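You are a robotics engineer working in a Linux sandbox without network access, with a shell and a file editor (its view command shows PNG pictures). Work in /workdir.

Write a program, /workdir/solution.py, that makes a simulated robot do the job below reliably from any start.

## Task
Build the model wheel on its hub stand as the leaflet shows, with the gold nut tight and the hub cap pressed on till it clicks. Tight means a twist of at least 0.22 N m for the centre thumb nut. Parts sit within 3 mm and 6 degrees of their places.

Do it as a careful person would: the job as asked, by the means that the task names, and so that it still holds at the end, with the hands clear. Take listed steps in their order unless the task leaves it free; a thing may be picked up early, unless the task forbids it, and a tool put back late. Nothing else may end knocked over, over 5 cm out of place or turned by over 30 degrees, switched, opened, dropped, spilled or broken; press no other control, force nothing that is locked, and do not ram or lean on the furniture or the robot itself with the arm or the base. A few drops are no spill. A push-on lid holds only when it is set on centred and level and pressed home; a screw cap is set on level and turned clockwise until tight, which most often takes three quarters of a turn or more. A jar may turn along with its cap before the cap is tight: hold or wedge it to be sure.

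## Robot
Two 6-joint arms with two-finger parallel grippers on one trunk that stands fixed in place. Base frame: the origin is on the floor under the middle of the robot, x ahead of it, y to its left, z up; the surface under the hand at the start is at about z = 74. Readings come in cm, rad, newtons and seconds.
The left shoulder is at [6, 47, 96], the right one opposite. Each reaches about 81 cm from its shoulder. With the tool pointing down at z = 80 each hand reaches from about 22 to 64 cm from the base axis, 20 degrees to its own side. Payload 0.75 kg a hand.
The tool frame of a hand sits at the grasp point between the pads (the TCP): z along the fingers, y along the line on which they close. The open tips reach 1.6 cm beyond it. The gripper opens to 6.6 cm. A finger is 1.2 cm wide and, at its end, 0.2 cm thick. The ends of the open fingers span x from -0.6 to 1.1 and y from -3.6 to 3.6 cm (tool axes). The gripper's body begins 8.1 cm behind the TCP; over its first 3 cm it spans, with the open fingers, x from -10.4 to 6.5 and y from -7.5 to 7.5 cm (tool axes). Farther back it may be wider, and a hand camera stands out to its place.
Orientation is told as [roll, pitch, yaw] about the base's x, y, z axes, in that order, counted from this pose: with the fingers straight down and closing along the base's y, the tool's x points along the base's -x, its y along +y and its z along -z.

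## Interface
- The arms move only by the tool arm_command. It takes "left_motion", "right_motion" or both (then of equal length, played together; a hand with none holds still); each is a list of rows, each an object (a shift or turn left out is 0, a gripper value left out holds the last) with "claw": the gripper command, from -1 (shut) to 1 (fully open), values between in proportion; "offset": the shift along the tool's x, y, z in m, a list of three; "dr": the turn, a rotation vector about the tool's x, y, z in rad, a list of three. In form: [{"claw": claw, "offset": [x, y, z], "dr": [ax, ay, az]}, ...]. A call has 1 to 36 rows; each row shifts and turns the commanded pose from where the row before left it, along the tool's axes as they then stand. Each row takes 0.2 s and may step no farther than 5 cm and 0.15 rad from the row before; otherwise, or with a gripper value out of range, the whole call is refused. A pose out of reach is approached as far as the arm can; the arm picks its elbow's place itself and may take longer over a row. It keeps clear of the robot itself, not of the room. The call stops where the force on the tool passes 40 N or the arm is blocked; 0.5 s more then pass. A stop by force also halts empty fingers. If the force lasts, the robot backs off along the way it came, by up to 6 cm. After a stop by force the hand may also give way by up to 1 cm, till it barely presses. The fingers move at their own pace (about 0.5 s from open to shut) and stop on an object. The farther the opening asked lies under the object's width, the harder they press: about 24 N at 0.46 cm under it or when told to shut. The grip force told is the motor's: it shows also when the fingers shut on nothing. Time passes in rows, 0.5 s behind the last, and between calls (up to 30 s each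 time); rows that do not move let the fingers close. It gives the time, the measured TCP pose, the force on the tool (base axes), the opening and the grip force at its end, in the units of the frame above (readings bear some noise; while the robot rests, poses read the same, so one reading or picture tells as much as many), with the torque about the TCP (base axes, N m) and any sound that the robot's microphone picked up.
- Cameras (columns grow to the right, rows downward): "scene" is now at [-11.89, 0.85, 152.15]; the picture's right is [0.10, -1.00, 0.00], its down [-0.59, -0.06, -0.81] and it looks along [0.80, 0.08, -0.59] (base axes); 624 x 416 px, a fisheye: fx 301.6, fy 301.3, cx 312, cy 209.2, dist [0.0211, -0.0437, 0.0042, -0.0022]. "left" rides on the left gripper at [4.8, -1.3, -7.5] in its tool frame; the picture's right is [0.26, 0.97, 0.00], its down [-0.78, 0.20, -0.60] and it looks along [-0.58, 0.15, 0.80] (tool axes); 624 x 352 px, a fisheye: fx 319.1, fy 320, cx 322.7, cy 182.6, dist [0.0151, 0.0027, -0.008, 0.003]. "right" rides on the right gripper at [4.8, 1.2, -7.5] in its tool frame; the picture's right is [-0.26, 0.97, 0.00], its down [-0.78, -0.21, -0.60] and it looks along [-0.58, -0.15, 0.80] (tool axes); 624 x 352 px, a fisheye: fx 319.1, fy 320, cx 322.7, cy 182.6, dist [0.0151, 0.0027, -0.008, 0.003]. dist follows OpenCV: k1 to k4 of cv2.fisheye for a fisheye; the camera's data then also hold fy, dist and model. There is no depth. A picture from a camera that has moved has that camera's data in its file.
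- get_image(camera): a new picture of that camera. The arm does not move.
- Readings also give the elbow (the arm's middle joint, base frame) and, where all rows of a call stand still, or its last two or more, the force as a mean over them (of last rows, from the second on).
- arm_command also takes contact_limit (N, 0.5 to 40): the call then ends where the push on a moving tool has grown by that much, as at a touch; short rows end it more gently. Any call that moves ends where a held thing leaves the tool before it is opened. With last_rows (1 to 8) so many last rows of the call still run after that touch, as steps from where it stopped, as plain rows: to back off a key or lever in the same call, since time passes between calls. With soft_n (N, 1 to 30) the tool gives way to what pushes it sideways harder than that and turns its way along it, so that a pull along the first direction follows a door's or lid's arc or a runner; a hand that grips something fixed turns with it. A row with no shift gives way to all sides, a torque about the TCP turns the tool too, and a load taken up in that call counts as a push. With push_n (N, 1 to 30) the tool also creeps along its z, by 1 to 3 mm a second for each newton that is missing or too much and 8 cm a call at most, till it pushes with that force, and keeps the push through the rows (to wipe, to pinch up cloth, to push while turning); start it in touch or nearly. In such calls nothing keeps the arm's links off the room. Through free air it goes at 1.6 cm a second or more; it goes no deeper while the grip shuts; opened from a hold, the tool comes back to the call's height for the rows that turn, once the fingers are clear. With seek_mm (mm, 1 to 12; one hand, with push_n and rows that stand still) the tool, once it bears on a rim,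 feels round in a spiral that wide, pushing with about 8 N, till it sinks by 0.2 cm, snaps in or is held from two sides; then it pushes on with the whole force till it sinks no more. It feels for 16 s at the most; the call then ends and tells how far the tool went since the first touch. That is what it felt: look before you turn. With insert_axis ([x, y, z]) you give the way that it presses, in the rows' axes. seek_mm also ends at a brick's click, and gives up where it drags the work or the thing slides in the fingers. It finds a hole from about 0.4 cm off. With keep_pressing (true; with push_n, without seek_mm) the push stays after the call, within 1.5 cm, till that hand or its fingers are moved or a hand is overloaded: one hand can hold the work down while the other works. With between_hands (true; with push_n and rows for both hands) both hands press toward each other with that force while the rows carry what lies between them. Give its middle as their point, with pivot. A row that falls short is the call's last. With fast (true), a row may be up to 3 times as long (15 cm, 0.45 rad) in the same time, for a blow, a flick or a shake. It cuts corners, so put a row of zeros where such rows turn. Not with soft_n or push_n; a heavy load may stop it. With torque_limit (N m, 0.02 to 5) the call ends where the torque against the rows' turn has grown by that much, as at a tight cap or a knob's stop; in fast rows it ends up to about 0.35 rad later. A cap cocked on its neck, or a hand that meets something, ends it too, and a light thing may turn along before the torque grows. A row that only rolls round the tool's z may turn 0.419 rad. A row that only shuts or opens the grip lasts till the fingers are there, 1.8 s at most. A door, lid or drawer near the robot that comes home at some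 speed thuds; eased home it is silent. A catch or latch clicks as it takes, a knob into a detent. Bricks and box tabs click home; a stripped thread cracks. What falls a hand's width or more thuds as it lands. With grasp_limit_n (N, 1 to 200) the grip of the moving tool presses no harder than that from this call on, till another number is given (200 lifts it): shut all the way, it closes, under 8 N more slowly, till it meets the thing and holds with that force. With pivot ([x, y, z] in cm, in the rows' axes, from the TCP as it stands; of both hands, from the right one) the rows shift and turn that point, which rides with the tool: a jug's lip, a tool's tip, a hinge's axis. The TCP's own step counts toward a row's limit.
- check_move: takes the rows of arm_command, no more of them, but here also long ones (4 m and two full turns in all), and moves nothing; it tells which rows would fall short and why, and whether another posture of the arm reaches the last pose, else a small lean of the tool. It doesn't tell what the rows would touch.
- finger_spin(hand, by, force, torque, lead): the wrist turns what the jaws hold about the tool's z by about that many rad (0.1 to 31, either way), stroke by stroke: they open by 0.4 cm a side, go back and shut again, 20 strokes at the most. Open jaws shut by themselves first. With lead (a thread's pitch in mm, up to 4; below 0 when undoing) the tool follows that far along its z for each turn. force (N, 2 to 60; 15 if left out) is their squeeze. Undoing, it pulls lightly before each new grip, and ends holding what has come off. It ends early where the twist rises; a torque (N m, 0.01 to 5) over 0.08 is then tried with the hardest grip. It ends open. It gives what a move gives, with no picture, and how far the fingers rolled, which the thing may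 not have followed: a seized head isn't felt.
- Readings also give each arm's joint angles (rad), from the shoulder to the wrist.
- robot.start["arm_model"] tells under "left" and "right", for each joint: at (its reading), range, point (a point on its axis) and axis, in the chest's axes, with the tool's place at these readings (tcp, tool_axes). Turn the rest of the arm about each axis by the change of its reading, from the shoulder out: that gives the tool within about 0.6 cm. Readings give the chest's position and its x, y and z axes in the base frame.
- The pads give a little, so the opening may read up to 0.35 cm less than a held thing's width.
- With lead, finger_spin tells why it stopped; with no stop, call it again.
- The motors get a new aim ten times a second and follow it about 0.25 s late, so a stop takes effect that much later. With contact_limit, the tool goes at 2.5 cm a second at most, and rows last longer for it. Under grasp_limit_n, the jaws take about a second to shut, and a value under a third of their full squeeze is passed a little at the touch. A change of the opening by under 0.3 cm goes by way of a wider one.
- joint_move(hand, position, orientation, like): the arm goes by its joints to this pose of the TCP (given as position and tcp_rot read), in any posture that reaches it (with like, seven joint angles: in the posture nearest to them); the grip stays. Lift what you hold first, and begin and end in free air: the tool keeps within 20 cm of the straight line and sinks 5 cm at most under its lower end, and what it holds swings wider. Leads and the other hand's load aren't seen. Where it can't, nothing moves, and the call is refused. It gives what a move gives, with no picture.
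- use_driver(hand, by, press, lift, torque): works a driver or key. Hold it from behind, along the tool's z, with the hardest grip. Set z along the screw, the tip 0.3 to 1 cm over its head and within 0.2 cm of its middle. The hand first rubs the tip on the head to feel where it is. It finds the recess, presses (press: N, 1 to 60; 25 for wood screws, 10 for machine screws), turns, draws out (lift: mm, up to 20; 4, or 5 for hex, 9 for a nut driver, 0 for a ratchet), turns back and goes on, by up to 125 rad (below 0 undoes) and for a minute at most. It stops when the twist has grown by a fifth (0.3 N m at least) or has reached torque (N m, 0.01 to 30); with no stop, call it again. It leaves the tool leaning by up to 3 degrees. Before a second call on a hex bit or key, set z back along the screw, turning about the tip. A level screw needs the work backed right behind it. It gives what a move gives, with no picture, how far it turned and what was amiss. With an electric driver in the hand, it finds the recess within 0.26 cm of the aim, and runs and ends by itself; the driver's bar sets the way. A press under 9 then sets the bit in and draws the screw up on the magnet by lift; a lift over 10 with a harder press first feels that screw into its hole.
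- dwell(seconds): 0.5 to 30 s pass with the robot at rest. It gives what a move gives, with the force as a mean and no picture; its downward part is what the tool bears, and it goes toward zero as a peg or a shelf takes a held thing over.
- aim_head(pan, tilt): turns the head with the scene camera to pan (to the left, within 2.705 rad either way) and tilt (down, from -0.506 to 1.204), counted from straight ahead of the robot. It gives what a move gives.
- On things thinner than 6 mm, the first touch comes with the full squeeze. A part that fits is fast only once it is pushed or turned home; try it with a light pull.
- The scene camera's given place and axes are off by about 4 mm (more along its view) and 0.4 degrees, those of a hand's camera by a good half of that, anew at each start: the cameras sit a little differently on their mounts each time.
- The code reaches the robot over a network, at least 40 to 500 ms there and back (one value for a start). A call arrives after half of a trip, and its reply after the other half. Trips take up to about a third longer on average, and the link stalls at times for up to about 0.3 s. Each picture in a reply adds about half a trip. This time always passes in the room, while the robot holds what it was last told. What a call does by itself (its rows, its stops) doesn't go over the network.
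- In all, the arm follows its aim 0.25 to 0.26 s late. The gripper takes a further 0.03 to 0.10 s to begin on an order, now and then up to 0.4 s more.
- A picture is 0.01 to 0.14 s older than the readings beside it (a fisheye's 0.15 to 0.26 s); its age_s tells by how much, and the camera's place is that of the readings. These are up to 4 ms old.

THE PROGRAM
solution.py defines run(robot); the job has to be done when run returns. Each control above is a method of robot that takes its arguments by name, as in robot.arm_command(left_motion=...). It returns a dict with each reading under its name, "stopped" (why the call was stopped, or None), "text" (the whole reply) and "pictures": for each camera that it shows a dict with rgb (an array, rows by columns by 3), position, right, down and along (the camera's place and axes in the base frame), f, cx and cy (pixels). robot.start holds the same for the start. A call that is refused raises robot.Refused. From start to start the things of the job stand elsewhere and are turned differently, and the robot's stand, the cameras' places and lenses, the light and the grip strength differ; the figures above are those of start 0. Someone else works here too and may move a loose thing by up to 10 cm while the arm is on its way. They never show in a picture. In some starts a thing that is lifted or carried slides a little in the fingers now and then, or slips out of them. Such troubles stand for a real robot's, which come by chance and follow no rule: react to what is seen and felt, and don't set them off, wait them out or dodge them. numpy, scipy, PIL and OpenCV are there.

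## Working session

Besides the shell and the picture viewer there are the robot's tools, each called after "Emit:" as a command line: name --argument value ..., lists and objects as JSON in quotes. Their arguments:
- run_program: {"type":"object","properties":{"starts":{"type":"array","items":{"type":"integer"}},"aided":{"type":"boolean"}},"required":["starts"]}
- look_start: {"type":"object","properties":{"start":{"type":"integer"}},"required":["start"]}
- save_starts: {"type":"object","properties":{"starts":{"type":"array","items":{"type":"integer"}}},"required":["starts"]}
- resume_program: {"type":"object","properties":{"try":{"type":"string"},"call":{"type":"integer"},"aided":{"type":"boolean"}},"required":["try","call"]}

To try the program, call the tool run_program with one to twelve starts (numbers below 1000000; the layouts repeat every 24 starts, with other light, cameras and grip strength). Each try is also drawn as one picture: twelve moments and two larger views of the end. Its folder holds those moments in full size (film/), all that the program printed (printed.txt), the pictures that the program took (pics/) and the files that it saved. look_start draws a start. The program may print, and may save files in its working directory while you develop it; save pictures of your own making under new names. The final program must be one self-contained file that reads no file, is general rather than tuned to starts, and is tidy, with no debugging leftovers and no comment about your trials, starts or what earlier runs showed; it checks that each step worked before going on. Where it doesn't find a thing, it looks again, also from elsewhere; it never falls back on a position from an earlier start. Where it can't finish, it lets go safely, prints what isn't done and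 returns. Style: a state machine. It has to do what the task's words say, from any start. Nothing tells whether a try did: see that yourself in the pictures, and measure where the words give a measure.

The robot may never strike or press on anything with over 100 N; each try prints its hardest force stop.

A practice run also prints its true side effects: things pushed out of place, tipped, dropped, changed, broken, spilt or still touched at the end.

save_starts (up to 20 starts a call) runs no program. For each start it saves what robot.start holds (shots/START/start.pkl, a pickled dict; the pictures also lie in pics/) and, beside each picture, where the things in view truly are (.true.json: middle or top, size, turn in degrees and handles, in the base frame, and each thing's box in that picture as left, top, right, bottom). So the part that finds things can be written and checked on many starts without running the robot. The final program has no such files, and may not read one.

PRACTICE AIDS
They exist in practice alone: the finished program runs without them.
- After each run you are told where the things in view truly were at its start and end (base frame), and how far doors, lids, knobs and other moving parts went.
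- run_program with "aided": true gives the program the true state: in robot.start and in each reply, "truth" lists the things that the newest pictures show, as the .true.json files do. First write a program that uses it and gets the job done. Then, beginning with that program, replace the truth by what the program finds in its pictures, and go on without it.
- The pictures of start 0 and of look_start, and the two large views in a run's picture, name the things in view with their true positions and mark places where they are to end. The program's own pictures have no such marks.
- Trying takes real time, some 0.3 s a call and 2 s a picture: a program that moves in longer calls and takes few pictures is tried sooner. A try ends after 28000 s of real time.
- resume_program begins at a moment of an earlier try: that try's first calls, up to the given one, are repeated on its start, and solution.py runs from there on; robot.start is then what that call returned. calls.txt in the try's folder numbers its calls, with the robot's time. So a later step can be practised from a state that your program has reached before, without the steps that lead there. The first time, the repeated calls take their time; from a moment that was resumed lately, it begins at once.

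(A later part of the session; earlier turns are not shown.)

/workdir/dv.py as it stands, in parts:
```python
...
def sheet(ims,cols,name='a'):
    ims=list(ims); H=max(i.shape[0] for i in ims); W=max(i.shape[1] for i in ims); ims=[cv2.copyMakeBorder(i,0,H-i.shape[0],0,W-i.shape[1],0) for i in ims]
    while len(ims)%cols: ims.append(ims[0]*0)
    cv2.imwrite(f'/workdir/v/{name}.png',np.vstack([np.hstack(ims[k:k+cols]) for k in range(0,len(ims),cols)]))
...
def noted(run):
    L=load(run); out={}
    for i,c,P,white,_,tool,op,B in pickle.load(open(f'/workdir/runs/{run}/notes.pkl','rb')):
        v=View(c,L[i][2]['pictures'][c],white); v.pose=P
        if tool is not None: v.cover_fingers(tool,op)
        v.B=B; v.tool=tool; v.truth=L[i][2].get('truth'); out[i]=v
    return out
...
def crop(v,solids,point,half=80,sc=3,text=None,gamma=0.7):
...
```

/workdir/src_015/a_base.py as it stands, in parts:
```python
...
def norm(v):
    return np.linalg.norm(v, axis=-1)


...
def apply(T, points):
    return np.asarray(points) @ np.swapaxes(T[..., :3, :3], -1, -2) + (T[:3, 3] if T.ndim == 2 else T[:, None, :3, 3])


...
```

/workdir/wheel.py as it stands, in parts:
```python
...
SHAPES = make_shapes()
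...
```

Emit:
run_program --starts '[60,61,62,63,64,65,67,68,69,71,78,83]' --aided true

```text
start 60: the program ran to its end; ended at 1058 s after 564 calls; force stops 0; side effects: none; picture: runs/015_start60/film.png
truly, at the start (base frame, cm): brake disc middle [63.9, 21.1, 76.0], turned -100.0 degrees; brake caliper middle [43.8, 15.5, 76.4], turned -37.0 degrees; wheel rim middle [62.8, -27.1, 77.0], turned -2.0 degrees; model tyre middle [44.6, 31.3, 76.9], turned -96.0 degrees; spacer collar middle [47.6, -21.9, 75.6], turned 128.0 degrees; spoke insert middle [67.2, -11.0, 75.0], turned 41.0 degrees; spoke insert middle [37.6, -17.0, 76.2], turned -81.0 degrees; spoke insert middle [35.4, -36.0, 76.2], turned -143.0 degrees; spoke insert middle [30.8, -14.2, 75.0], turned 5.0 degrees; spoke insert middle [31.9, -47.4, 75.0], turned -169.0 degrees; centre thumb nut middle [39.5, -24.3, 75.8], turned -39.0 degrees; hub cap middle [41.4, -38.6, 76.0], turned 14.0 degrees; hub stand middle [46.5, -4.5, 79.4], turned -90.0 degrees; wheel board middle [48.5, -4.5, 74.6], turned -90.0 degrees
truly, at the end (base frame, cm): brake disc middle [46.7, -4.5, 78.2], turned -128.0 degrees; brake caliper middle [42.7, -7.4, 77.6], turned -143.0 degrees; wheel rim middle [46.6, -4.5, 78.8], turned 54.0 degrees; model tyre middle [46.6, -4.5, 79.1], turned -66.0 degrees; spacer collar middle [46.6, -4.4, 80.8], turned 130.0 degrees; spoke insert middle [49.7, -8.6, 80.4], turned -54.0 degrees; spoke insert middle [43.6, -8.7, 80.4], turned -126.0 degrees; spoke insert middle [46.7, 0.7, 80.4], turned 90.0 degrees; spoke insert middle [41.6, -2.8, 81.0], turned 160.0 degrees; spoke insert middle [51.5, -3.0, 80.4], turned 19.0 degrees; centre thumb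 nut middle [46.6, -4.5, 81.9], turned -76.0 degrees; hub cap middle [46.6, -4.5, 83.5], turned -18.0 degrees
The wheel is built; the nut was tightened with 0.50 N m and the cap clicked.

start 61: the program ran to its end; ended at 1003 s after 536 calls; force stops 0; side effects: none; picture: runs/015_start61/film.png
truly, at the start (base frame, cm): brake disc middle [45.3, 14.8, 76.0], turned 83.0 degrees; brake caliper middle [30.6, -0.1, 76.4], turned -170.0 degrees; wheel rim middle [52.1, -22.7, 77.0], turned -31.0 degrees; model tyre middle [43.8, 37.8, 76.9], turned -60.0 degrees; spacer collar middle [58.3, 4.1, 75.6], turned -19.0 degrees; spoke insert middle [36.2, -14.8, 76.2], turned 142.0 degrees; spoke insert middle [42.0, -44.5, 75.0], turned 172.0 degrees; spoke insert middle [26.8, -25.4, 75.6], turned 177.0 degrees; spoke insert middle [34.5, -28.0, 76.2], turned -176.0 degrees; spoke insert middle [50.0, -41.9, 75.9], turned -145.0 degrees; centre thumb nut middle [28.6, -8.3, 75.8], turned 70.0 degrees; hub cap middle [60.9, -9.5, 74.8], turned -160.0 degrees; hub stand middle [41.5, 0.5, 79.4], turned -90.0 degrees; wheel board middle [43.5, 0.5, 74.6], turned -90.0 degrees
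truly, at the end (base frame, cm): brake disc middle [41.5, 0.8, 78.2], turned 65.0 degrees; brake caliper middle [37.3, -2.0, 77.6], turned -146.0 degrees; wheel rim middle [41.4, 0.8, 78.8], turned -21.0 degrees; model tyre middle [41.5, 0.7, 79.1], turned -93.0 degrees; spacer collar middle [41.4, 0.8, 80.8], turned -125.0 degrees; spoke insert middle [38.2, -3.1, 80.4], turned -129.0 degrees; spoke insert middle [41.8, 5.9, 80.4], turned 87.0 degrees; spoke insert middle [46.4, 2.1, 80.4], turned 15.0 degrees; spoke insert middle [44.3, -3.5, 80.4], turned -58.0 degrees; spoke insert middle [36.7, 2.7, 80.4], turned 159.0 degrees; centre thumb nut middle [41.4, 0.8, 81.9], turned 54.0 degrees; hub cap middle [41.4, 0.8, 83.5], turned -133.0 degrees
The wheel is built; the nut was tightened with 0.47 N m and the cap clicked.

start 62: the program ran to its end; ended at 1143 s after 557 calls; force stops 0; side effects: none; picture: runs/015_start62/film.png
truly, at the start (base frame, cm): brake disc middle [58.4, 26.4, 76.0], turned -104.0 degrees; brake caliper middle [43.6, 12.2, 76.4], turned -113.0 degrees; wheel rim middle [53.2, -21.9, 77.0], turned 36.0 degrees; model tyre middle [39.0, 31.0, 76.9], turned -90.0 degrees; spacer collar middle [64.3, 6.2, 74.4], turned 96.0 degrees; spoke insert middle [37.9, -15.9, 76.2], turned 11.0 degrees; spoke insert middle [28.4, -3.7, 76.2], turned 164.0 degrees; spoke insert middle [27.5, -32.1, 76.1], turned -70.0 degrees; spoke insert middle [51.8, -39.9, 76.2], turned 99.0 degrees; spoke insert middle [40.0, -43.4, 75.0], turned 68.0 degrees; centre thumb nut middle [53.0, 16.6, 75.8], turned -122.0 degrees; hub cap middle [29.4, 9.6, 76.0], turned -145.0 degrees; hub stand middle [41.5, 0.5, 79.4], turned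 -90.0 degrees; wheel board middle [43.5, 0.5, 74.6], turned -90.0 degrees
truly, at the end (base frame, cm): brake disc middle [41.6, 0.4, 78.2], turned -134.0 degrees; wheel rim middle [41.6, 0.4, 78.8], turned 53.0 degrees; model tyre middle [41.6, 0.4, 79.1], turned -108.0 degrees; spacer collar middle [41.6, 0.4, 80.8], turned 123.0 degrees; spoke insert middle [44.6, -3.7, 80.4], turned -55.0 degrees; spoke insert middle [36.8, 2.1, 80.4], turned 161.0 degrees; spoke insert middle [38.6, -3.7, 80.4], turned -127.0 degrees; spoke insert middle [46.5, 2.0, 80.4], turned 18.0 degrees; spoke insert middle [41.7, 5.5, 80.4], turned 90.0 degrees; centre thumb nut middle [41.6, 0.4, 81.9], turned 155.0 degrees; hub cap middle [41.6, 0.4, 83.5], turned -128.0 degrees
The wheel is built; the nut was tightened with 0.45 N m and the cap clicked.

start 63: the program ran to its end; ended at 1015 s after 494 calls; force stops 0; side effects: none; picture: runs/015_start63/film.png
truly, at the start (base frame, cm): brake disc middle [55.9, 20.6, 76.0], turned 7.0 degrees; brake caliper middle [61.0, 7.8, 74.8], turned -86.0 degrees; wheel rim middle [50.0, -20.0, 77.0], turned -90.0 degrees; model tyre middle [36.3, 39.2, 76.9], turned 96.0 degrees; spacer collar middle [28.3, 15.0, 75.6], turned 56.0 degrees; spoke insert middle [28.7, -20.5, 76.2], turned -126.0 degrees; spoke insert middle [28.1, -5.3, 76.2], turned -141.0 degrees; spoke insert middle [55.2, -33.1, 76.2], turned -51.0 degrees; spoke insert middle [37.3, -41.7, 75.9], turned -141.0 degrees; spoke insert middle [36.9, -31.6, 76.2], turned 127.0 degrees; centre thumb nut middle [28.3, 6.3, 75.8], turned 47.0 degrees; hub cap middle [55.5, 1.9, 76.0], turned 136.0 degrees; hub stand middle [41.5, 0.5,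 79.4], turned -90.0 degrees; wheel board middle [43.5, 0.5, 74.6], turned -90.0 degrees
truly, at the end (base frame, cm): brake disc middle [41.7, 0.3, 78.2], turned -24.0 degrees; brake caliper middle [37.7, -2.6, 77.6], turned -145.0 degrees; wheel rim middle [41.7, 0.3, 78.8], turned -92.0 degrees; model tyre middle [41.7, 0.3, 79.1], turned 65.0 degrees; spacer collar middle [41.8, 0.2, 80.8], turned 77.0 degrees; spoke insert middle [41.9, 5.3, 80.4], turned 88.0 degrees; spoke insert middle [38.6, -3.7, 80.4], turned -128.0 degrees; spoke insert middle [36.9, 2.1, 80.4], turned 160.0 degrees; spoke insert middle [46.6, 1.6, 80.4], turned 16.0 degrees; spoke insert middle [44.6, -4.0, 80.4], turned -56.0 degrees; centre thumb nut middle [41.7, 0.2, 81.9], turned 28.0 degrees; hub cap middle [41.7, 0.2, 83.5], turned 124.0 degrees
The wheel is built; the nut was tightened with 0.48 N m and the cap clicked.

start 64: the program ran to its end; ended at 992 s after 561 calls; force stops 0; side effects: none; picture: runs/015_start64/film.png
truly, at the start (base frame, cm): brake disc middle [56.0, 28.7, 76.0], turned 51.0 degrees; brake caliper middle [38.9, -14.6, 76.4], turned 82.0 degrees; wheel rim middle [50.0, -20.0, 77.0], turned -90.0 degrees; model tyre middle [36.4, 38.3, 76.9], turned -180.0 degrees; spacer collar middle [52.0, 14.0, 75.6], turned 147.0 degrees; spoke insert middle [37.8, -41.6, 75.6], turned -95.0 degrees; spoke insert middle [46.8, -33.4, 76.2], turned 2.0 degrees; spoke insert middle [26.0, -26.7, 75.0], turned 15.0 degrees; spoke insert middle [29.1, -35.1, 76.2], turned -82.0 degrees; spoke insert middle [55.7, -33.0, 76.2], turned 9.0 degrees; centre thumb nut middle [60.2, -2.1, 75.3], turned -78.0 degrees; hub cap middle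 [61.8, 5.4, 74.8], turned 91.0 degrees; hub stand middle [41.5, 0.5, 79.4], turned -90.0 degrees; wheel board middle [43.5, 0.5, 74.6], turned -90.0 degrees
truly, at the end (base frame, cm): brake disc middle [41.5, 0.5, 78.2], turned 19.0 degrees; wheel rim middle [41.6, 0.5, 78.8], turned -89.0 degrees; model tyre middle [41.6, 0.5, 79.1], turned 119.0 degrees; spacer collar middle [41.6, 0.5, 80.8], turned 129.0 degrees; spoke insert middle [46.4, 2.2, 80.4], turned 19.0 degrees; spoke insert middle [36.7, 2.1, 80.4], turned 163.0 degrees; spoke insert middle [44.6, -3.6, 80.4], turned -53.0 degrees; spoke insert middle [38.6, -3.6, 80.4], turned -125.0 degrees; spoke insert middle [41.5, 5.7, 80.4], turned 90.0 degrees; centre thumb nut middle [41.5, 0.5, 81.9], turned -1.0 degrees; hub cap middle [41.5, 0.5, 83.5], turned 42.0 degrees
The wheel is built; the nut was tightened with 0.46 N m and the cap clicked.

start 65: the program ran to its end; ended at 952 s after 499 calls; force stops 0; side effects: none; picture: runs/015_start65/film.png
truly, at the start (base frame, cm): brake disc middle [62.9, 19.8, 76.0], turned 148.0 degrees; brake caliper middle [46.9, 7.2, 76.4], turned 52.0 degrees; wheel rim middle [54.7, -22.8, 77.0], turned 175.0 degrees; model tyre middle [39.4, 30.1, 76.9], turned 20.0 degrees; spacer collar middle [56.0, 8.8, 75.6], turned 23.0 degrees; spoke insert middle [37.8, -33.7, 76.2], turned -27.0 degrees; spoke insert middle [31.8, 1.2, 75.6], turned 167.0 degrees; spoke insert middle [33.8, -9.0, 76.2], turned 25.0 degrees; spoke insert middle [44.2, -44.0, 76.2], turned -29.0 degrees; spoke insert middle [58.0, -38.3, 76.2], turned 62.0 degrees; centre thumb nut middle [35.1, 8.0, 75.8], turned -180.0 degrees; hub cap middle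 [39.3, -20.6, 76.0], turned -72.0 degrees; hub stand middle [46.5, -4.5, 79.4], turned -90.0 degrees; wheel board middle [48.5, -4.5, 74.6], turned -90.0 degrees
truly, at the end (base frame, cm): brake disc middle [46.8, -4.4, 78.2], turned 147.0 degrees; brake caliper middle [42.8, -7.2, 77.6], turned -144.0 degrees; wheel rim middle [46.8, -4.3, 78.8], turned -162.0 degrees; model tyre middle [46.8, -4.3, 79.1], turned 62.0 degrees; spacer collar middle [46.8, -4.4, 80.8], turned 36.0 degrees; spoke insert middle [46.8, 0.8, 80.4], turned 90.0 degrees; spoke insert middle [43.8, -8.4, 80.4], turned -126.0 degrees; spoke insert middle [42.0, -2.7, 80.4], turned 162.0 degrees; spoke insert middle [49.8, -8.4, 80.4], turned -54.0 degrees; spoke insert middle [51.7, -2.7, 80.4], turned 18.0 degrees; centre thumb nut middle [46.8, -4.4, 81.9], turned 133.0 degrees; hub cap middle [46.8, -4.4, 83.5], turned -68.0 degrees
The wheel is built; the nut was tightened with 0.49 N m and the cap clicked.

start 67: the program ran to its end; ended at 951 s after 504 calls; force stops 0; side effects: none; picture: runs/015_start67/film.png
truly, at the start (base frame, cm): brake disc middle [65.0, 10.0, 75.8], turned -157.0 degrees; brake caliper middle [36.1, 1.5, 76.4], turned -24.0 degrees; wheel rim middle [59.0, -26.2, 77.0], turned -104.0 degrees; model tyre middle [41.9, 32.8, 76.9], turned -61.0 degrees; spacer collar middle [61.0, 22.7, 75.6], turned -105.0 degrees; spoke insert middle [33.4, 12.1, 76.2], turned -93.0 degrees; spoke insert middle [45.9, -28.6, 76.2], turned -171.0 degrees; spoke insert middle [50.0, -48.1, 75.0], turned 126.0 degrees; spoke insert middle [42.0, -44.0, 76.2], turned -9.0 degrees; spoke insert middle [30.9, -41.5, 75.6], turned 149.0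 degrees; centre thumb nut middle [64.7, -6.8, 75.5], turned 169.0 degrees; hub cap middle [40.5, 6.4, 76.0], turned -174.0 degrees; hub stand middle [46.5, -4.5, 79.4], turned -90.0 degrees; wheel board middle [48.5, -4.5, 74.6], turned -90.0 degrees
truly, at the end (base frame, cm): brake disc middle [46.5, -4.8, 78.2], turned -127.0 degrees; wheel rim middle [46.4, -4.7, 78.8], turned -92.0 degrees; model tyre middle [46.5, -4.7, 79.1], turned -16.0 degrees; spacer collar middle [46.5, -4.8, 80.8], turned -162.0 degrees; spoke insert middle [41.7, -3.0, 80.4], turned 160.0 degrees; spoke insert middle [43.3, -8.7, 80.4], turned -128.0 degrees; spoke insert middle [51.3, -3.3, 80.4], turned 15.0 degrees; spoke insert middle [49.3, -9.0, 80.4], turned -57.0 degrees; spoke insert middle [46.6, 0.4, 80.4], turned 88.0 degrees; centre thumb nut middle [46.4, -4.7, 81.9], turned 44.0 degrees; hub cap middle [46.4, -4.7, 83.5], turned -126.0 degrees
The wheel is built; the nut was tightened with 0.50 N m and the cap clicked.

start 68: the program ran to its end; ended at 1039 s after 596 calls; force stops 0; side effects: none; picture: runs/015_start68/film.png
truly, at the start (base frame, cm): brake disc middle [59.3, 11.9, 76.0], turned -179.0 degrees; brake caliper middle [55.8, 26.5, 76.4], turned 98.0 degrees; wheel rim middle [55.0, -25.0, 77.0], turned -90.0 degrees; model tyre middle [41.3, 28.1, 76.9], turned -6.0 degrees; spacer collar middle [61.2, -3.0, 75.6], turned 70.0 degrees; spoke insert middle [53.5, -46.6, 75.9], turned -148.0 degrees; spoke insert middle [30.1, -29.0, 75.0], turned 5.0 degrees; spoke insert middle [30.3, -15.2, 75.0], turned 168.0 degrees; spoke insert middle [36.7, -48.8, 75.0], turned 140.0 degrees; spoke insert middle [46.5,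 -36.9, 76.2], turned 65.0 degrees; centre thumb nut middle [36.6, 10.5, 75.8], turned 102.0 degrees; hub cap middle [34.1, 4.3, 76.0], turned 78.0 degrees; hub stand middle [46.5, -4.5, 79.4], turned -90.0 degrees; wheel board middle [48.5, -4.5, 74.6], turned -90.0 degrees
truly, at the end (base frame, cm): brake disc middle [46.9, -4.3, 78.2], turned -164.0 degrees; brake caliper middle [42.9, -7.1, 77.6], turned -144.0 degrees; wheel rim middle [46.9, -4.3, 78.8], turned -91.0 degrees; model tyre middle [47.0, -4.3, 79.1], turned 40.0 degrees; spacer collar middle [46.9, -4.2, 80.8], turned -51.0 degrees; spoke insert middle [47.1, 0.8, 80.4], turned 89.0 degrees; spoke insert middle [50.0, -8.5, 80.4], turned -55.0 degrees; spoke insert middle [43.9, -8.3, 80.4], turned -127.0 degrees; spoke insert middle [51.9, -2.7, 80.4], turned 17.0 degrees; spoke insert middle [42.1, -2.6, 80.4], turned 162.0 degrees; centre thumb nut middle [46.9, -4.3, 81.9], turned 72.0 degrees; hub cap middle [46.9, -4.3, 83.5], turned 57.0 degrees
The wheel is built; the nut was tightened with 0.50 N m and the cap clicked.

start 69: the program ran to its end; ended at 1372 s after 718 calls; force stops 0; side effects: none; picture: runs/015_start69/film.png
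truly, at the start (base frame, cm): brake disc middle [66.4, 16.6, 76.0], turned -78.0 degrees; brake caliper middle [39.4, 8.2, 76.4], turned -37.0 degrees; wheel rim middle [57.6, -19.3, 77.0], turned 85.0 degrees; model tyre middle [43.7, 35.2, 76.9], turned 175.0 degrees; spacer collar middle [53.0, 19.3, 75.6], turned -157.0 degrees; spoke insert middle [42.0, -44.1, 75.0], turned -105.0 degrees; spoke insert middle [41.1, -15.2, 76.2], turned 138.0 degrees; spoke insert middle [40.8, -28.0, 76.2], turned 148.0 degrees; spoke insert middle [53.0, -35.6, 76.2], turned 146.0 degrees; spoke insert middle [36.0, -37.1, 75.0], turned -4.0 degrees; centre thumb nut middle [35.8, -1.3, 74.6], turned 71.0 degrees; hub cap middle [61.1, -30.4, 76.0], turned -66.0 degrees; hub stand middle [51.5, 0.5, 79.4], turned -90.0 degrees; wheel board middle [53.5, 0.5, 74.6], turned -90.0 degrees
truly, at the end (base frame, cm): brake disc middle [51.7, 0.7, 78.2], turned -95.0 degrees; wheel rim middle [51.8, 0.7, 78.8], turned 124.0 degrees; model tyre middle [51.7, 0.7, 79.1], turned -142.0 degrees; spacer collar middle [51.8, 0.7, 80.8], turned 157.0 degrees; spoke insert middle [54.6, -3.5, 80.4], turned -56.0 degrees; spoke insert middle [48.6, -3.2, 80.4], turned -128.0 degrees; spoke insert middle [56.7, 2.2, 80.4], turned 16.0 degrees; spoke insert middle [47.0, 2.5, 80.4], turned 160.0 degrees; spoke insert middle [52.0, 5.8, 80.4], turned 88.0 degrees; centre thumb nut middle [51.7, 0.7, 81.9], turned -5.0 degrees; hub cap middle [51.7, 0.7, 83.5], turned -57.0 degrees
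The wheel is built; the nut was tightened with 0.46 N m and the cap clicked.

start 71: the program ran to its end; ended at 878 s after 504 calls; force stops 0; side effects: none; picture: runs/015_start71/film.png
truly, at the start (base frame, cm): brake disc middle [52.0, 19.0, 76.0], turned -90.0 degrees; brake caliper middle [31.0, 15.8, 76.4], turned -34.0 degrees; wheel rim middle [54.9, -19.3, 77.0], turned 168.0 degrees; model tyre middle [34.6, 34.1, 76.9], turned -4.0 degrees; spacer collar middle [53.0, 31.1, 75.6], turned 167.0 degrees; spoke insert middle [40.1, -40.4, 76.2], turned 130.0 degrees; spoke insert middle [34.0, -21.4, 76.2], turned -95.0 degrees; spoke insert middle [52.8, -36.7, 76.2], turned -94.0 degrees; spoke insert middle [30.2, -33.2, 76.2], turned -8.0 degrees; spoke insert middle [50.5, -31.3, 76.2], turned 95.0 degrees; centre thumb nut middle [62.5, 15.9, 74.6], turned 21.0 degrees; hub cap middle [54.8, 7.0, 76.0], turned 64.0 degrees; hub stand middle [41.5, 0.5, 79.4], turned -90.0 degrees; wheel board middle [43.5, 0.5, 74.6], turned -90.0 degrees
truly, at the end (base frame, cm): brake disc middle [41.5, 0.5, 78.2], turned -107.0 degrees; wheel rim middle [41.5, 0.6, 78.8], turned -164.0 degrees; model tyre middle [41.6, 0.5, 79.1], turned -7.0 degrees; spacer collar middle [41.5, 0.5, 80.8], turned 120.0 degrees; spoke insert middle [46.5, 2.0, 80.4], turned 16.0 degrees; spoke insert middle [36.7, 2.4, 80.4], turned 160.0 degrees; spoke insert middle [38.3, -3.5, 80.4], turned -129.0 degrees; spoke insert middle [44.4, -3.7, 80.4], turned -56.0 degrees; spoke insert middle [41.8, 5.7, 80.4], turned 87.0 degrees; centre thumb nut middle [41.5, 0.6, 81.9], turned -32.0 degrees; hub cap middle [41.5, 0.6, 83.5], turned 62.0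 degrees
The wheel is built; the nut was tightened with 0.45 N m and the cap clicked.

start 78: the program ran to its end; ended at 1039 s after 561 calls; force stops 0; side effects: none; picture: runs/015_start78/film.png
truly, at the start (base frame, cm): brake disc middle [68.9, 18.0, 76.0], turned 28.0 degrees; brake caliper middle [39.4, -2.5, 76.4], turned -1.0 degrees; wheel rim middle [57.8, -25.4, 77.0], turned 2.0 degrees; model tyre middle [45.8, 31.7, 76.9], turned -157.0 degrees; spacer collar middle [35.6, 14.1, 74.4], turned -45.0 degrees; spoke insert middle [42.3, -21.2, 76.2], turned -100.0 degrees; spoke insert middle [34.8, -19.7, 75.0], turned -173.0 degrees; spoke insert middle [37.5, -9.6, 76.1], turned 95.0 degrees; spoke insert middle [47.0, -44.8, 75.0], turned 149.0 degrees; spoke insert middle [57.2, -42.6, 75.7], turned 37.0 degrees; centre thumb nut middle [70.9, -18.5, 74.6], turned 90.0 degrees; hub cap middle [38.4, -26.6, 76.0], turned 176.0 degrees; hub stand middle [51.5, 0.5, 79.4], turned -90.0 degrees; wheel board middle [53.5, 0.5, 74.6], turned -90.0 degrees
truly, at the end (base frame, cm): brake disc middle [51.6, 0.4, 78.2], turned 63.0 degrees; wheel rim middle [51.5, 0.5, 78.8], turned 56.0 degrees; model tyre middle [51.5, 0.5, 79.1], turned -125.0 degrees; spacer collar middle [51.6, 0.4, 80.8], turned -102.0 degrees; spoke insert middle [48.7, -3.7, 80.4], turned -124.0 degrees; spoke insert middle [56.3, 2.2, 80.4], turned 20.0 degrees; spoke insert middle [46.7, 1.8, 80.4], turned 164.0 degrees; spoke insert middle [51.4, 5.5, 80.4], turned 93.0 degrees; spoke insert middle [54.7, -3.6, 80.4], turned -52.0 degrees; centre thumb nut middle [51.5, 0.5, 81.9], turned 77.0 degrees; hub cap middle [51.5, 0.5, 83.5],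 turned 30.0 degrees
The wheel is built; the nut was tightened with 0.39 N m and the cap clicked.

start 83: the program ran to its end; ended at 1066 s after 605 calls; force stops 0; side effects: none; picture: runs/015_start83/film.png
truly, at the start (base frame, cm): brake disc middle [60.0, 10.3, 76.0], turned 21.0 degrees; brake caliper middle [35.8, 13.5, 76.4], turned -122.0 degrees; wheel rim middle [49.2, -23.2, 77.0], turned 176.0 degrees; model tyre middle [45.4, 34.9, 76.9], turned 161.0 degrees; spacer collar middle [59.7, -7.6, 75.6], turned 42.0 degrees; spoke insert middle [36.0, -18.8, 76.2], turned 50.0 degrees; spoke insert middle [31.6, -26.6, 75.9], turned -71.0 degrees; spoke insert middle [34.1, -9.3, 76.2], turned 167.0 degrees; spoke insert middle [52.3, -48.4, 75.0], turned -90.0 degrees; spoke insert middle [62.5, -30.8, 76.2], turned -37.0 degrees; centre thumb nut middle [46.3, 20.0, 75.8], turned 81.0 degrees; hub cap middle [67.5, -21.3, 74.8], turned -92.0 degrees; hub stand middle [46.5, -4.5, 79.4], turned -90.0 degrees; wheel board middle [48.5, -4.5, 74.6], turned -90.0 degrees
truly, at the end (base frame, cm): brake disc middle [46.9, -4.6, 78.2], turned -71.0 degrees; brake caliper middle [43.0, -7.4, 77.6], turned -144.0 degrees; wheel rim middle [46.9, -4.5, 78.8], turned -163.0 degrees; model tyre middle [46.9, -4.5, 79.1], turned 70.0 degrees; spacer collar middle [46.9, -4.5, 80.8], turned 72.0 degrees; spoke insert middle [42.1, -2.9, 80.4], turned 162.0 degrees; spoke insert middle [47.0, 0.6, 80.4], turned 90.0 degrees; spoke insert middle [43.8, -8.6, 80.4], turned -126.0 degrees; spoke insert middle [49.9, -8.7, 80.4], turned -55.0 degrees; spoke insert middle [51.8, -2.9, 80.4], turned 17.0 degrees; centre thumb nut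 middle [46.9, -4.5, 81.9], turned 104.0 degrees; hub cap middle [46.9, -4.5, 83.5], turned -71.0 degrees
The wheel is built; the nut was tightened with 0.45 N m and the cap clicked.
```

```bash
cd /workdir; for r in runs/015_*; do echo "== $r"; grep '!!' $r/dev.txt | grep -v 'wheel is built'; done; cat lg.sh; grep -n 'accept' runs/015_start60/dev.txt
```

```text
== runs/015_start60
548 1029 !! verify: the cap isn't home
== runs/015_start61
172 304 !! carry: the spacer sits badly in the fingers
494 924 !! pick: the cap doesn't lie as it did
500 938 !! pick: the cap doesn't lie as it did
506 952 !! pick: the cap doesn't lie as it did
== runs/015_start62
108 228 !! pick: the tyre doesn't lie as it did
112 235 !! inspect: no tyre at the place where it was believed to be
509 1054 !! verify: the insert isn't home
== runs/015_start63
== runs/015_start64
443 799 !! pick: the insert doesn't lie as it did
447 804 !! inspect: no insert at the place where it was believed to be
== runs/015_start65
== runs/015_start67
47 93 !! carry: the right arm stopped: stopped in row 8 (right hand): the held thing left the tool; the commanded pose is now the measured one
== runs/015_start68
13 29 !! pick: the disc doesn't lie as it did
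17 35 !! inspect: no disc at the place where it was believed to be
24 48 !! inspect: no disc at the place where it was believed to be
143 255 !! inspect: no cap at the place where it was believed to be
== runs/015_start69
75 143 !! carry: the caliper sits badly in the fingers
675 1297 !! pick: the cap doesn't lie as it did
679 1304 !! inspect: no cap at the place where it was believed to be
== runs/015_start71
332 606 !! tighten: the left arm stopped: out of reach
448 782 !! verify: the insert isn't home
== runs/015_start78
== runs/015_start83
46 80 !! carry: the disc sits badly in the fingers
90 156 !! carry: the caliper sits badly in the fingers
245 421 !! take_nut: the nut doesn't go down its thread
#!/bin/bash
# lg.sh run from to [all]
awk -v a=$2 -v b=$3 '{n=$1; sub("#","",n); if(n+0>=a && n+0<=b) print}' /workdir/runs/$1/dev.txt | sed 's/cpu.*//; s/; the commanded pose.*//; s/  */ /g; s/\[ /[/g' | if [ "$4" = all ]; then cat; else grep -v " look \| rec "; fi | grep -v "stops so far" | cut -c1-170
23:34 65 accept disc disc [46.81 -4.38 78.2 ] seen 0.82 shown 224 tilt 0/0 err [ 0.31  0.22 -0.  ] | stand [46.84 -4.35 79.4 ] seen 0.77 shown 300 tilt 0/0 err [0.34 0.15 0.  ] dyaw -0 cpu 0.0
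50:81 138 accept caliper 5 caliper [42.98 -7.3  77.53] seen 0.80 shown 97 tilt 0/0 err [ 0.38  0.1  -0.07] dyaw -0 | stand [46.95 -4.41 79.41] seen 0.81 shown 308 tilt 0/0 err [0.45 0.09 0.01] dyaw -0 cpu 0.0
83:117 204 accept rim rim [46.78 -4.44 78.82] seen 0.77 shown 730 tilt 0/0 err [0.28 0.06 0.02] dyaw -0 | stand [46.84 -4.44 79.41] seen 0.46 shown 66 tilt 0/0 err [0.34 0.06 0.01] dyaw 0 cpu 0.0
101:143 252 accept tyre tyre [46.78 -4.45 79.16] seen 0.67 shown 364 tilt 1/0 err [0.28 0.05 0.06] | stand [46.8  -4.42 79.42] seen 0.35 shown 28 tilt 0/0 err [0.3  0.08 0.02] dyaw -1 cpu 0.0
113:166 292 accept spacer 13 spacer [46.84 -4.43 80.85] seen 0.62 shown 104 tilt 0/0 err [0.24 0.07 0.05] | stand [46.83 -4.43 79.42] seen 0.51 shown 31 tilt 0/0 err [0.33 0.07 0.02] dyaw -0 cpu 0.0
197:351 683 accept nut 6 nut [46.88 -4.45 81.94] seen 0.71 shown 144 tilt 0/0 err [ 0.28 -0.05  0.04] dyaw -0 | stand [46.87 -4.44 79.44] seen 0.47 shown 27 tilt 0/0 err [ 0.27 -0.04  0.04] dyaw -1 cpu 0.0
211:375 719 accept insert 7 insert [43.84 -8.56 80.43] seen 0.84 shown 87 tilt 1/0 err [0.24 0.04 0.03] dyaw 0 | stand [46.87 -4.42 79.44] seen 0.65 shown 16 tilt 0/0 err [ 0.27 -0.02  0.04] dyaw -0 cpu 0.0
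232:417 802 accept insert 10 insert [42.02 -2.8  80.54] seen 0.48 shown 93 tilt 2/30 err [ 0.52  0.   -0.46] dyaw 2 | stand [46.8  -4.43 79.45] seen 0.70 shown 15 tilt 0/0 err [0.2  0.07 0.05] dyaw 0 cpu 0.0
250:444 848 accept insert 9 insert [46.99  0.71 80.45] seen 0.75 shown 120 tilt 0/0 err [0.29 0.11 0.05] dyaw 1 | stand [46.8  -4.4  79.45] seen 0.62 shown 20 tilt 0/0 err [0.2  0.1  0.05] dyaw 0 cpu 0.0
268:471 897 accept insert 11 insert [51.77 -2.92 80.44] seen 0.81 shown 135 tilt 1/0 err [0.27 0.08 0.04] dyaw 0 | stand [46.81 -4.43 79.45] seen 0.53 shown 20 tilt 0/0 err [0.21 0.07 0.05] dyaw 0 cpu 0.0
299:520 980 accept insert 12 insert [49.92 -8.59 80.44] seen 0.74 shown 137 tilt 0/0 err [0.22 0.01 0.04] dyaw -0 | stand [46.82 -4.38 79.45] seen 0.67 shown 18 tilt 0/0 err [0.22 0.12 0.05] dyaw 0 cpu 0.0
332:559 1048 accept cap 8 cap [46.86 -4.46 83.5 ] seen 0.80 shown 69 tilt 4/0 err [0.26 0.04 0.  ] | stand [46.82 -4.43 79.45] seen 0.00 shown 0 tilt 0/0 err [0.22 0.07 0.05] dyaw 0 cpu 0.0
```

View /workdir/runs/015_start60/film.png

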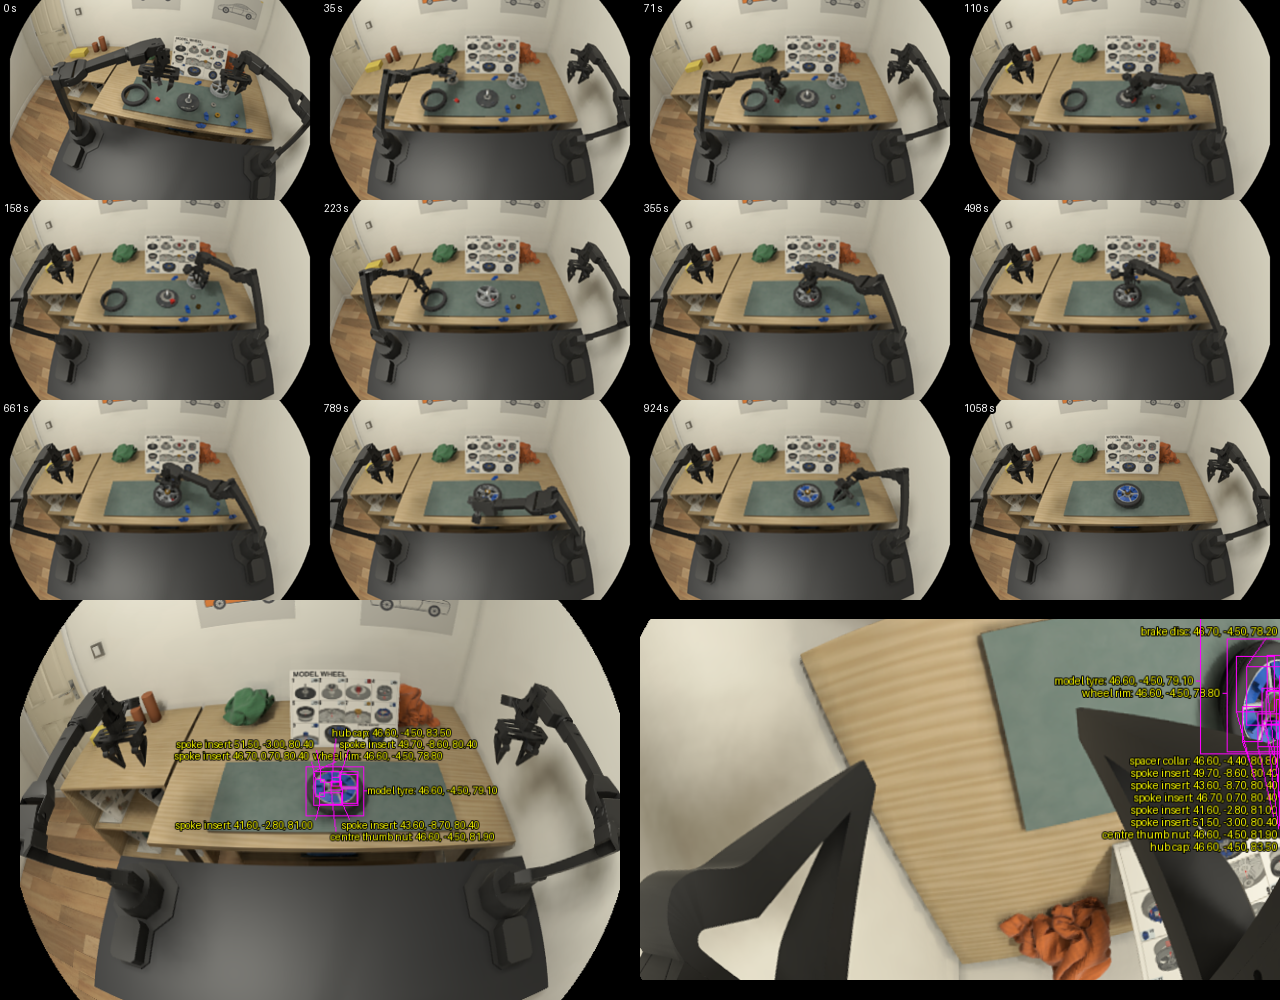

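```bash
cd /workdir; ./lg.sh 015_start60 376 420 all; ./lg.sh 015_start60 520 564 all; sed -n 1,80p dv.py
```

```text
377 723 look insert [31.02 -14.13 75.04] seen 0.86 shown 191 tilt 0/0 err [0.22 0.07 0.04] dyaw -0
381 730 pick insert 10 w 0.48 
383 736 look insert [42.11 -3.09 82.44] seen 0.63 shown 105 tilt 46/1 err [0.31 0.01 -0.26] dyaw -2 off [0.32 0.57 2.32] 45 w 0.48 wheel 0.71/433
383 736 carry insert 10 
385 740 look insert [42.17 -2.78 82.29] seen 0.65 shown 106 tilt 0/45 err [0.47 -0.08 -0.21] dyaw -0 off [-0.05 -0.08 1.85] 1 w 0.48 wheel 0.59/744
390 747 look insert [42.02 -2.74 81.18] seen 0.66 shown 105 tilt 1/46 err [0.52 -0.04 -0.22] dyaw -1 off [0.04 0.02 0.73] 1 w 0.49 wheel 0.61/662
390 747 fit insert 10 
393 751 look insert [41.84 -2.9 82.33] seen 0.68 shown 105 tilt 1/45 err [0.44 -0.1 -0.17] dyaw -1 off [-0.01 0.27 1.89] 1 w 0.48 wheel 0.58/755
399 760 look insert [41.99 -2.66 81.13] seen 0.64 shown 102 tilt 0/46 err [0.49 -0.06 -0.27] dyaw -0 off [0.1 0. 0.69] 1 w 0.48 wheel 0.61/644
399 760 fit insert 10 
402 764 look insert [41.78 -2.86 82.25] seen 0.65 shown 104 tilt 1/45 err [0.48 -0.06 -0.25] dyaw -1 off [0.04 0.3 1.81] 1 w 0.48 wheel 0.61/735
 #408 the right tool went since the first touch: [-0.3, -0.24, -0.27]
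 #409 stopped in row 2 (right hand): the force on the tool changed by as much as was asked
410 791 look insert [41.79 -2.66 80.88] seen 0.61 shown 95 tilt 3/47 err [0.49 -0.06 -0.22] dyaw 3 off [0.25 -0.01 0.44] 3 w 0.50 wheel 0.59/624
410 791 fit insert 10 
413 795 release insert 10 
415 799 look insert [41.87 -2.57 80.46] seen 0.42 shown 91 tilt 0/30 err [0.37 0.23 -0.54] dyaw 2 off [0.3 -0.04 0.01] 1 w 6.60 wheel 0.69/1191
417 802 look insert [42.02 -2.8 80.54] seen 0.48 shown 93 tilt 2/30 err [0.52 0. -0.46] dyaw 2 off [0.01 -0.06 0.1 ] 2 w 6.60 wheel 0.71/1180
417 802 verify insert 10 
417 802 accept insert 10 insert [42.02 -2.8 80.54] seen 0.48 shown 93 tilt 2/30 err [0.52 0. -0.46] dyaw 2 | stand [46.8 -4.43 79.45] seen 0.70 shown 15 tilt 0/0 err [0.2
419 806 look insert [35.5 -35.85 76.41] seen 0.44 shown 119 tilt 3/0 err [0.1 0.05 0.21] dyaw 173
419 806 rec insert 1.06 flat
520 980 look insert [49.92 -8.59 80.44] seen 0.74 shown 137 tilt 0/0 err [0.22 0.01 0.04] dyaw -0 off [-0.12 -0.07 0.03] 0 w 6.60 wheel 0.73/1287
520 980 verify insert 12 
520 980 accept insert 12 insert [49.92 -8.59 80.44] seen 0.74 shown 137 tilt 0/0 err [0.22 0.01 0.04] dyaw -0 | stand [46.82 -4.38 79.45] seen 0.67 shown 18 tilt 0/0 err 
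522 984 look cap [41.5 -38.52 76.08] seen 0.88 shown 71 tilt 1/0 err [0.1 0.08 0.08]
522 984 rec cap 0.93 flat
524 987 look cap [41.5 -38.52 76.08] seen 0.86 shown 69 tilt 1/0 err [0.1 0.08 0.08]
524 987 rec cap 0.93 flat
524 987 inspect cap 8 cap [41.54 -38.53 76.01] seen 0.87 shown 69 tilt 0/0 err [0.14 0.07 0.01] 
524 987 prepare cap 8 right cost 0.2 final 1 open 4.3 skew [0. 0.] tilt 7 pitch 8 
526 992 look cap [41.53 -38.51 76.02] seen 0.90 shown 91 tilt 0/0 err [0.13 0.09 0.02]
530 999 pick cap 8 w 2.36 
532 1003 look cap [46.68 -4.43 85.21] seen 0.57 shown 79 tilt 1/1 err [0.18 0.07 0.01] off [0.02 -0.13 1.71] 1 w 2.36 wheel 0.66/1011
532 1003 carry cap 8 
534 1006 look cap [46.86 -4.55 84.95] seen 0.53 shown 79 tilt 0/0 err [0.26 0.05 0.05] off [0.12 0.05 1.45] 0 w 2.36 wheel 0.66/1005
 #538 heard: snap
539 1013 look cap [46.8 -4.44 83.58] seen 0.34 shown 79 tilt 0/0 err [0.2 0.06 0.08] off [0.02 -0. 0.07] 0 w 2.36 wheel 0.61/1039
539 1013 fit cap 8 
539 1013 press cap 8 
 #540 heard: pop
542 1019 release cap 8 
544 1021 look cap [46.82 -4.43 83.67] seen 0.78 shown 65 tilt 4/0 err [0.22 0.07 -0.03] off [-0.02 0.05 0.17] 4 w 6.56 wheel 0.67/1632
546 1024 look cap [46.75 -4.4 83.77] seen 0.80 shown 68 tilt 1/0 err [0.15 0.1 0.07] off [-0.02 -0.05 0.26] 1 w 6.56 wheel 0.66/1528
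548 1029 look cap [46.77 -4.42 83.5 ] seen 0.91 shown 58 tilt 0/0 err [0.17 0.08 -0.2 ] off [0.02 -0.03 -0. ] 0 w 6.56 wheel 0.61/1679
548 1029 !! verify: the cap isn't home
548 1029 verify cap 8 
548 1029 recover cap 8 
550 1033 look cap [46.8 -4.44 83.6 ] seen 0.73 shown 59 tilt 0/0 err [0.2 0.06 -0.1 ] off [0.02 -0. 0.1 ] 0 w 6.56 wheel 0.70/1454
550 1033 survey cap 8 
550 1033 prepare cap 8 
552 1036 look cap [46.8 -4.43 83.62] seen 0.75 shown 89 tilt 0/0 err [0.2 0.07 -0.08] off [0.01 -0. 0.12] 0 w 6.56 wheel 0.69/1350
 #555 heard: snap
 #556 stopped in row 1 (right hand): the force on the tool changed by as much as was asked
557 1046 tamp cap 8 
559 1048 look cap [46.86 -4.46 83.5 ] seen 0.80 shown 69 tilt 4/0 err [0.26 0.04 0. ] off [0. 0.09 0. ] 4 w 6.60 wheel 0.67/1632
559 1048 verify cap 8 
559 1048 accept cap 8 cap [46.86 -4.46 83.5 ] seen 0.80 shown 69 tilt 4/0 err [0.26 0.04 0. ] | stand [46.82 -4.43 79.45] seen 0.00 shown 0 tilt 0/0 err [0.22 0.07 0.05] 
561 1051 look cap [46.85 -4.45 83.52] seen 0.72 shown 64 tilt 4/0 err [0.25 0.05 0.02] off [-0. 0.08 0.02] 4 w 6.60 wheel 0.67/1618
563 1054 look cap [46.82 -4.47 83.6 ] seen 0.76 shown 62 tilt 3/0 err [0.22 0.03 0.1 ] off [0.03 0.05 0.1 ] 4 w 6.60 wheel 0.70/1456
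563 1054 review cap 8 
564 1058 !! The wheel is built; the nut was tightened with 0.50 N m and the cap clicked.
564 1058 finish cap 8 
import os
os.environ.setdefault('OPENBLAS_NUM_THREADS','1')
import pickle, time, sys
from wheel import *
np.set_printoptions(precision=2,suppress=True,linewidth=200)
KIND={'brake disc':'disc','brake caliper':'caliper','wheel rim':'rim','model tyre':'tyre','spacer collar':'spacer','spoke insert':'insert','centre thumb nut':'nut','hub cap':'cap','hub stand':'stand','wheel board':'mat'}
def load(run): return pickle.load(open(f'/workdir/runs/{run}/log.pkl','rb'))
def truth_poses(truth):
    out={};k=0
    for t in truth:
        if t['name'] not in KIND: continue
        kind=name=KIND[t['name']]
        if kind=='insert': name=f'insert{k}'; k+=1
        out[name]=(kind,shift(*t['centre'])@rz(np.radians(t['yaw']+(90 if kind=='mat' else 0)))@shift(z=-t['size'][2]/2),t['tilt'])
    return out
def overlay(view,solids,sc=2,flip=True,text=None):
    im=cv2.resize(view.image[:,:,::-1].astype(np.uint8),None,fx=sc,fy=sc,interpolation=cv2.INTER_CUBIC)
    c,_=cv2.findContours(cv2.resize(view.covered,None,fx=sc,fy=sc),cv2.RETR_LIST,cv2.CHAIN_APPROX_NONE); cv2.drawContours(im,c,-1,(255,0,255),1)
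    for k,(sh,T) in enumerate(solids):
        m=Marks(view,sh,T,[s for j,s in enumerate(solids) if j!=k])
        if not len(m): continue
        for p,s in zip((m.pixels+.5)*sc-.5,m.scan(3).support()): cv2.circle(im,(int(p[0]*16),int(p[1]*16)),12,(0,255,255) if s>0.4 else (0,0,255),-1,shift=4)
    if flip and view.camera!='scene': im=im[::-1,::-1].copy()
    if text: cv2.putText(im,text,(5,18),0,0.6,(0,255,255),2)
    return im
def sheet(ims,cols,name='a'):
    ims=list(ims); H=max(i.shape[0] for i in ims); W=max(i.shape[1] for i in ims); ims=[cv2.copyMakeBorder(i,0,H-i.shape[0],0,W-i.shape[1],0) for i in ims]
    while len(ims)%cols: ims.append(ims[0]*0)
    cv2.imwrite(f'/workdir/v/{name}.png',np.vstack([np.hstack(ims[k:k+cols]) for k in range(0,len(ims),cols)]))
def merged(*truths):
    out=[]
    for tr in truths:
        for t in tr:
            if 'centre' in t and not any(o['name']==t['name'] and (t['name']!='spoke insert' or norm(np.subtract(o['centre'],t['centre']))<1.2) for o in out): out.append(t)
    return out
def noted(run):
    L=load(run); out={}
    for i,c,P,white,_,tool,op,B in pickle.load(open(f'/workdir/runs/{run}/notes.pkl','rb')):
        v=View(c,L[i][2]['pictures'][c],white); v.pose=P
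        if tool is not None: v.cover_fingers(tool,op)
        v.B=B; v.tool=tool; v.truth=L[i][2].get('truth'); out[i]=v
    return out
def show(run,ids,sc=1.5,cols=2,marks=True,name='a'):
    V=noted(run); sheet([overlay(V[i],[(SHAPES[k],T) for k,T,_,_ in V[i].B.values()] if marks else [],sc,text=str(i)) for i in ids],cols,name)
def crop(v,solids,point,half=80,sc=3,text=None,gamma=0.7):
    img=v.image; v.image=np.clip((img/255)**gamma*255,0,255); vv=v.image; v.image=img
    im=cv2.resize(vv[:,:,::-1].astype(np.uint8),None,fx=sc,fy=sc,interpolation=cv2.INTER_CUBIC)
    for k,(sh,T) in enumerate(solids):
        m=Marks(v,sh,T,[s for j,s in enumerate(solids) if j!=k],spacing=5)
        if not len(m): continue
        for p,s in zip((m.pixels+.5)*sc-.5,m.scan(3).support()): cv2.circle(im,(int(p[0]*16),int(p[1]*16)),14,(0,255,0) if s>0.4 else (0,0,255),-1,shift=4)
    c=((v.pixels(point)+.5)*sc).astype(int); H=half*sc; im=cv2.copyMakeBorder(im,H,H,H,H,0); c=np.clip(c,0,v.size*sc); im=im[c[1]:c[1]+2*H,c[0]:c[0]+2*H]
    if v.camera!='scene': im=im[::-1,::-1].copy()
    if text: cv2.putText(im,text,(5,18),0,0.6,(0,255,255),2)
    return im
def plot(x,y,c=None,size=(330,330),text=''):
    im=np.full((size[1],size[0],3),255,np.uint8); x,y=np.asarray(x,float),np.asarray(y,float)
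    (x0,x1),(y0,y1)=np.percentile(x,[0.3,99.7]),np.percentile(y,[0.3,99.7]); fx=lambda v:int(10+(v-x0)/(x1-x0+1e-9)*(size[0]-20)); fy=lambda v:int(size[1]-10-(v-y0)/(y1-y0+1e-9)*(size[1]-40))
    cv2.line(im,(fx(0),0),(fx(0),size[1]),(200,200,200)); cv2.line(im,(0,fy(0)),(size[0],fy(0)),(200,200,200))
    for k in range(len(x)): cv2.circle(im,(fx(x[k]),fy(y[k])),1,(0,0,0) if c is None else [(255,0,0),(0,0,255),(0,160,0),(0,160,200)][int(c[k])],-1)
    cv2.putText(im,'%s x %.3g..%.3g y %.3g..%.3g'%(text,x0,x1,y0,y1),(3,14),0,0.42,(0,0,0),1); cv2.rectangle(im,(0,0),size,(0,0,0)); return im
```

```bash
cd /workdir; cat > r1.py <<'E'
# r1.py RUN name ids... : crops around a part, plain and with marks
from dv import *
run,name=sys.argv[1:3]; V=noted(run); a=[];b=[]
for i in map(int,sys.argv[3:]):
    v=V[i]; k,T,_,_=v.B[name]; p=apply(T,SHAPES[k].middle)
    half=int(np.clip(1000/norm(p-v.eye),40,110)); sc=3
    a.append(cv2.resize(crop(v,[],p,half,sc,str(i)),(320,320),interpolation=cv2.INTER_AREA)); b.append(cv2.resize(crop(v,[(SHAPES[k],T) for k,T,_,_ in v.B.values()],p,half,sc),(320,320),interpolation=cv2.INTER_AREA))
n=len(a); cols=min(n,4); ims=[]
for s in range(0,n,cols):
    pad=[a[0]*0]*(cols-len(a[s:s+cols])); ims+=a[s:s+cols]+pad+b[s:s+cols]+pad
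sheet(ims,cols)
E
python r1.py 015_start60 "insert 10" 383 385 390 410 415 417 561 563; ./lg.sh 015_start60 351 383 all
```

```text
351 683 look nut [46.88 -4.45 81.94] seen 0.71 shown 144 tilt 0/0 err [0.28 -0.05 0.04] dyaw -0 off [0.01 0.01 -0.03] 0 w 4.70 wheel 0.64/928
351 683 tighten nut 6 w 4.70 h -0.03 turn 2.53 
351 683 accept nut 6 nut [46.88 -4.45 81.94] seen 0.71 shown 144 tilt 0/0 err [0.28 -0.05 0.04] dyaw -0 | stand [46.87 -4.44 79.44] seen 0.47 shown 27 tilt 0/0 err [0.27 
353 686 look nut [46.89 -4.42 81.93] seen 0.75 shown 90 tilt 0/0 err [0.29 -0.02 0.03] dyaw 0 off [0.02 0.01 -0.04] 0 w 6.60 wheel 0.70/1254
353 686 survey nut 6 
353 686 prepare insert 7 right cost 0.2 final 1 open 2.4 skew [0. 0.] tilt 0 pitch 0 
355 690 look insert [37.8 -16.96 76.31] seen 0.74 shown 210 tilt 0/0 err [0.2 0.04 0.11] dyaw 0
359 696 pick insert 7 w 0.48 
361 699 look insert [43.93 -8.63 82.77] seen 0.77 shown 144 tilt 1/1 err [0.23 -0.03 -0.03] dyaw 0 off [-0.12 -0.01 2.35] 0 w 0.48 wheel 0.44/408
361 699 carry insert 7 
363 702 look insert [43.96 -8.48 82.45] seen 0.70 shown 142 tilt 0/0 err [0.16 0.02 0.05] dyaw 0 off [-0.03 -0.12 2.03] 0 w 0.48 wheel 0.43/396
370 712 look insert [43.86 -8.61 80.51] seen 0.71 shown 64 tilt 3/0 err [0.26 -0.01 0.11] dyaw -1 off [-0.07 -0. 0.09] 4 w 0.48 wheel 0.39/363
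370 712 fit insert 7 
373 717 release insert 7 
375 719 look insert [43.84 -8.56 80.43] seen 0.84 shown 87 tilt 1/0 err [0.24 0.04 0.03] dyaw 0 off [-0.03 0.04 0.01] 0 w 6.59 wheel 0.73/1178
375 719 verify insert 7 
375 719 accept insert 7 insert [43.84 -8.56 80.43] seen 0.84 shown 87 tilt 1/0 err [0.24 0.04 0.03] dyaw 0 | stand [46.87 -4.42 79.44] seen 0.65 shown 16 tilt 0/0 err [0.
375 719 prepare insert 10 right cost 0.3 final 1 open 2.4 skew [0. 0.] tilt 0 pitch 0 
377 723 look insert [31.02 -14.13 75.04] seen 0.86 shown 191 tilt 0/0 err [0.22 0.07 0.04] dyaw -0
381 730 pick insert 10 w 0.48 
383 736 look insert [42.11 -3.09 82.44] seen 0.63 shown 105 tilt 46/1 err [0.31 0.01 -0.26] dyaw -2 off [0.32 0.57 2.32] 45 w 0.48 wheel 0.71/433
383 736 carry insert 10 
```

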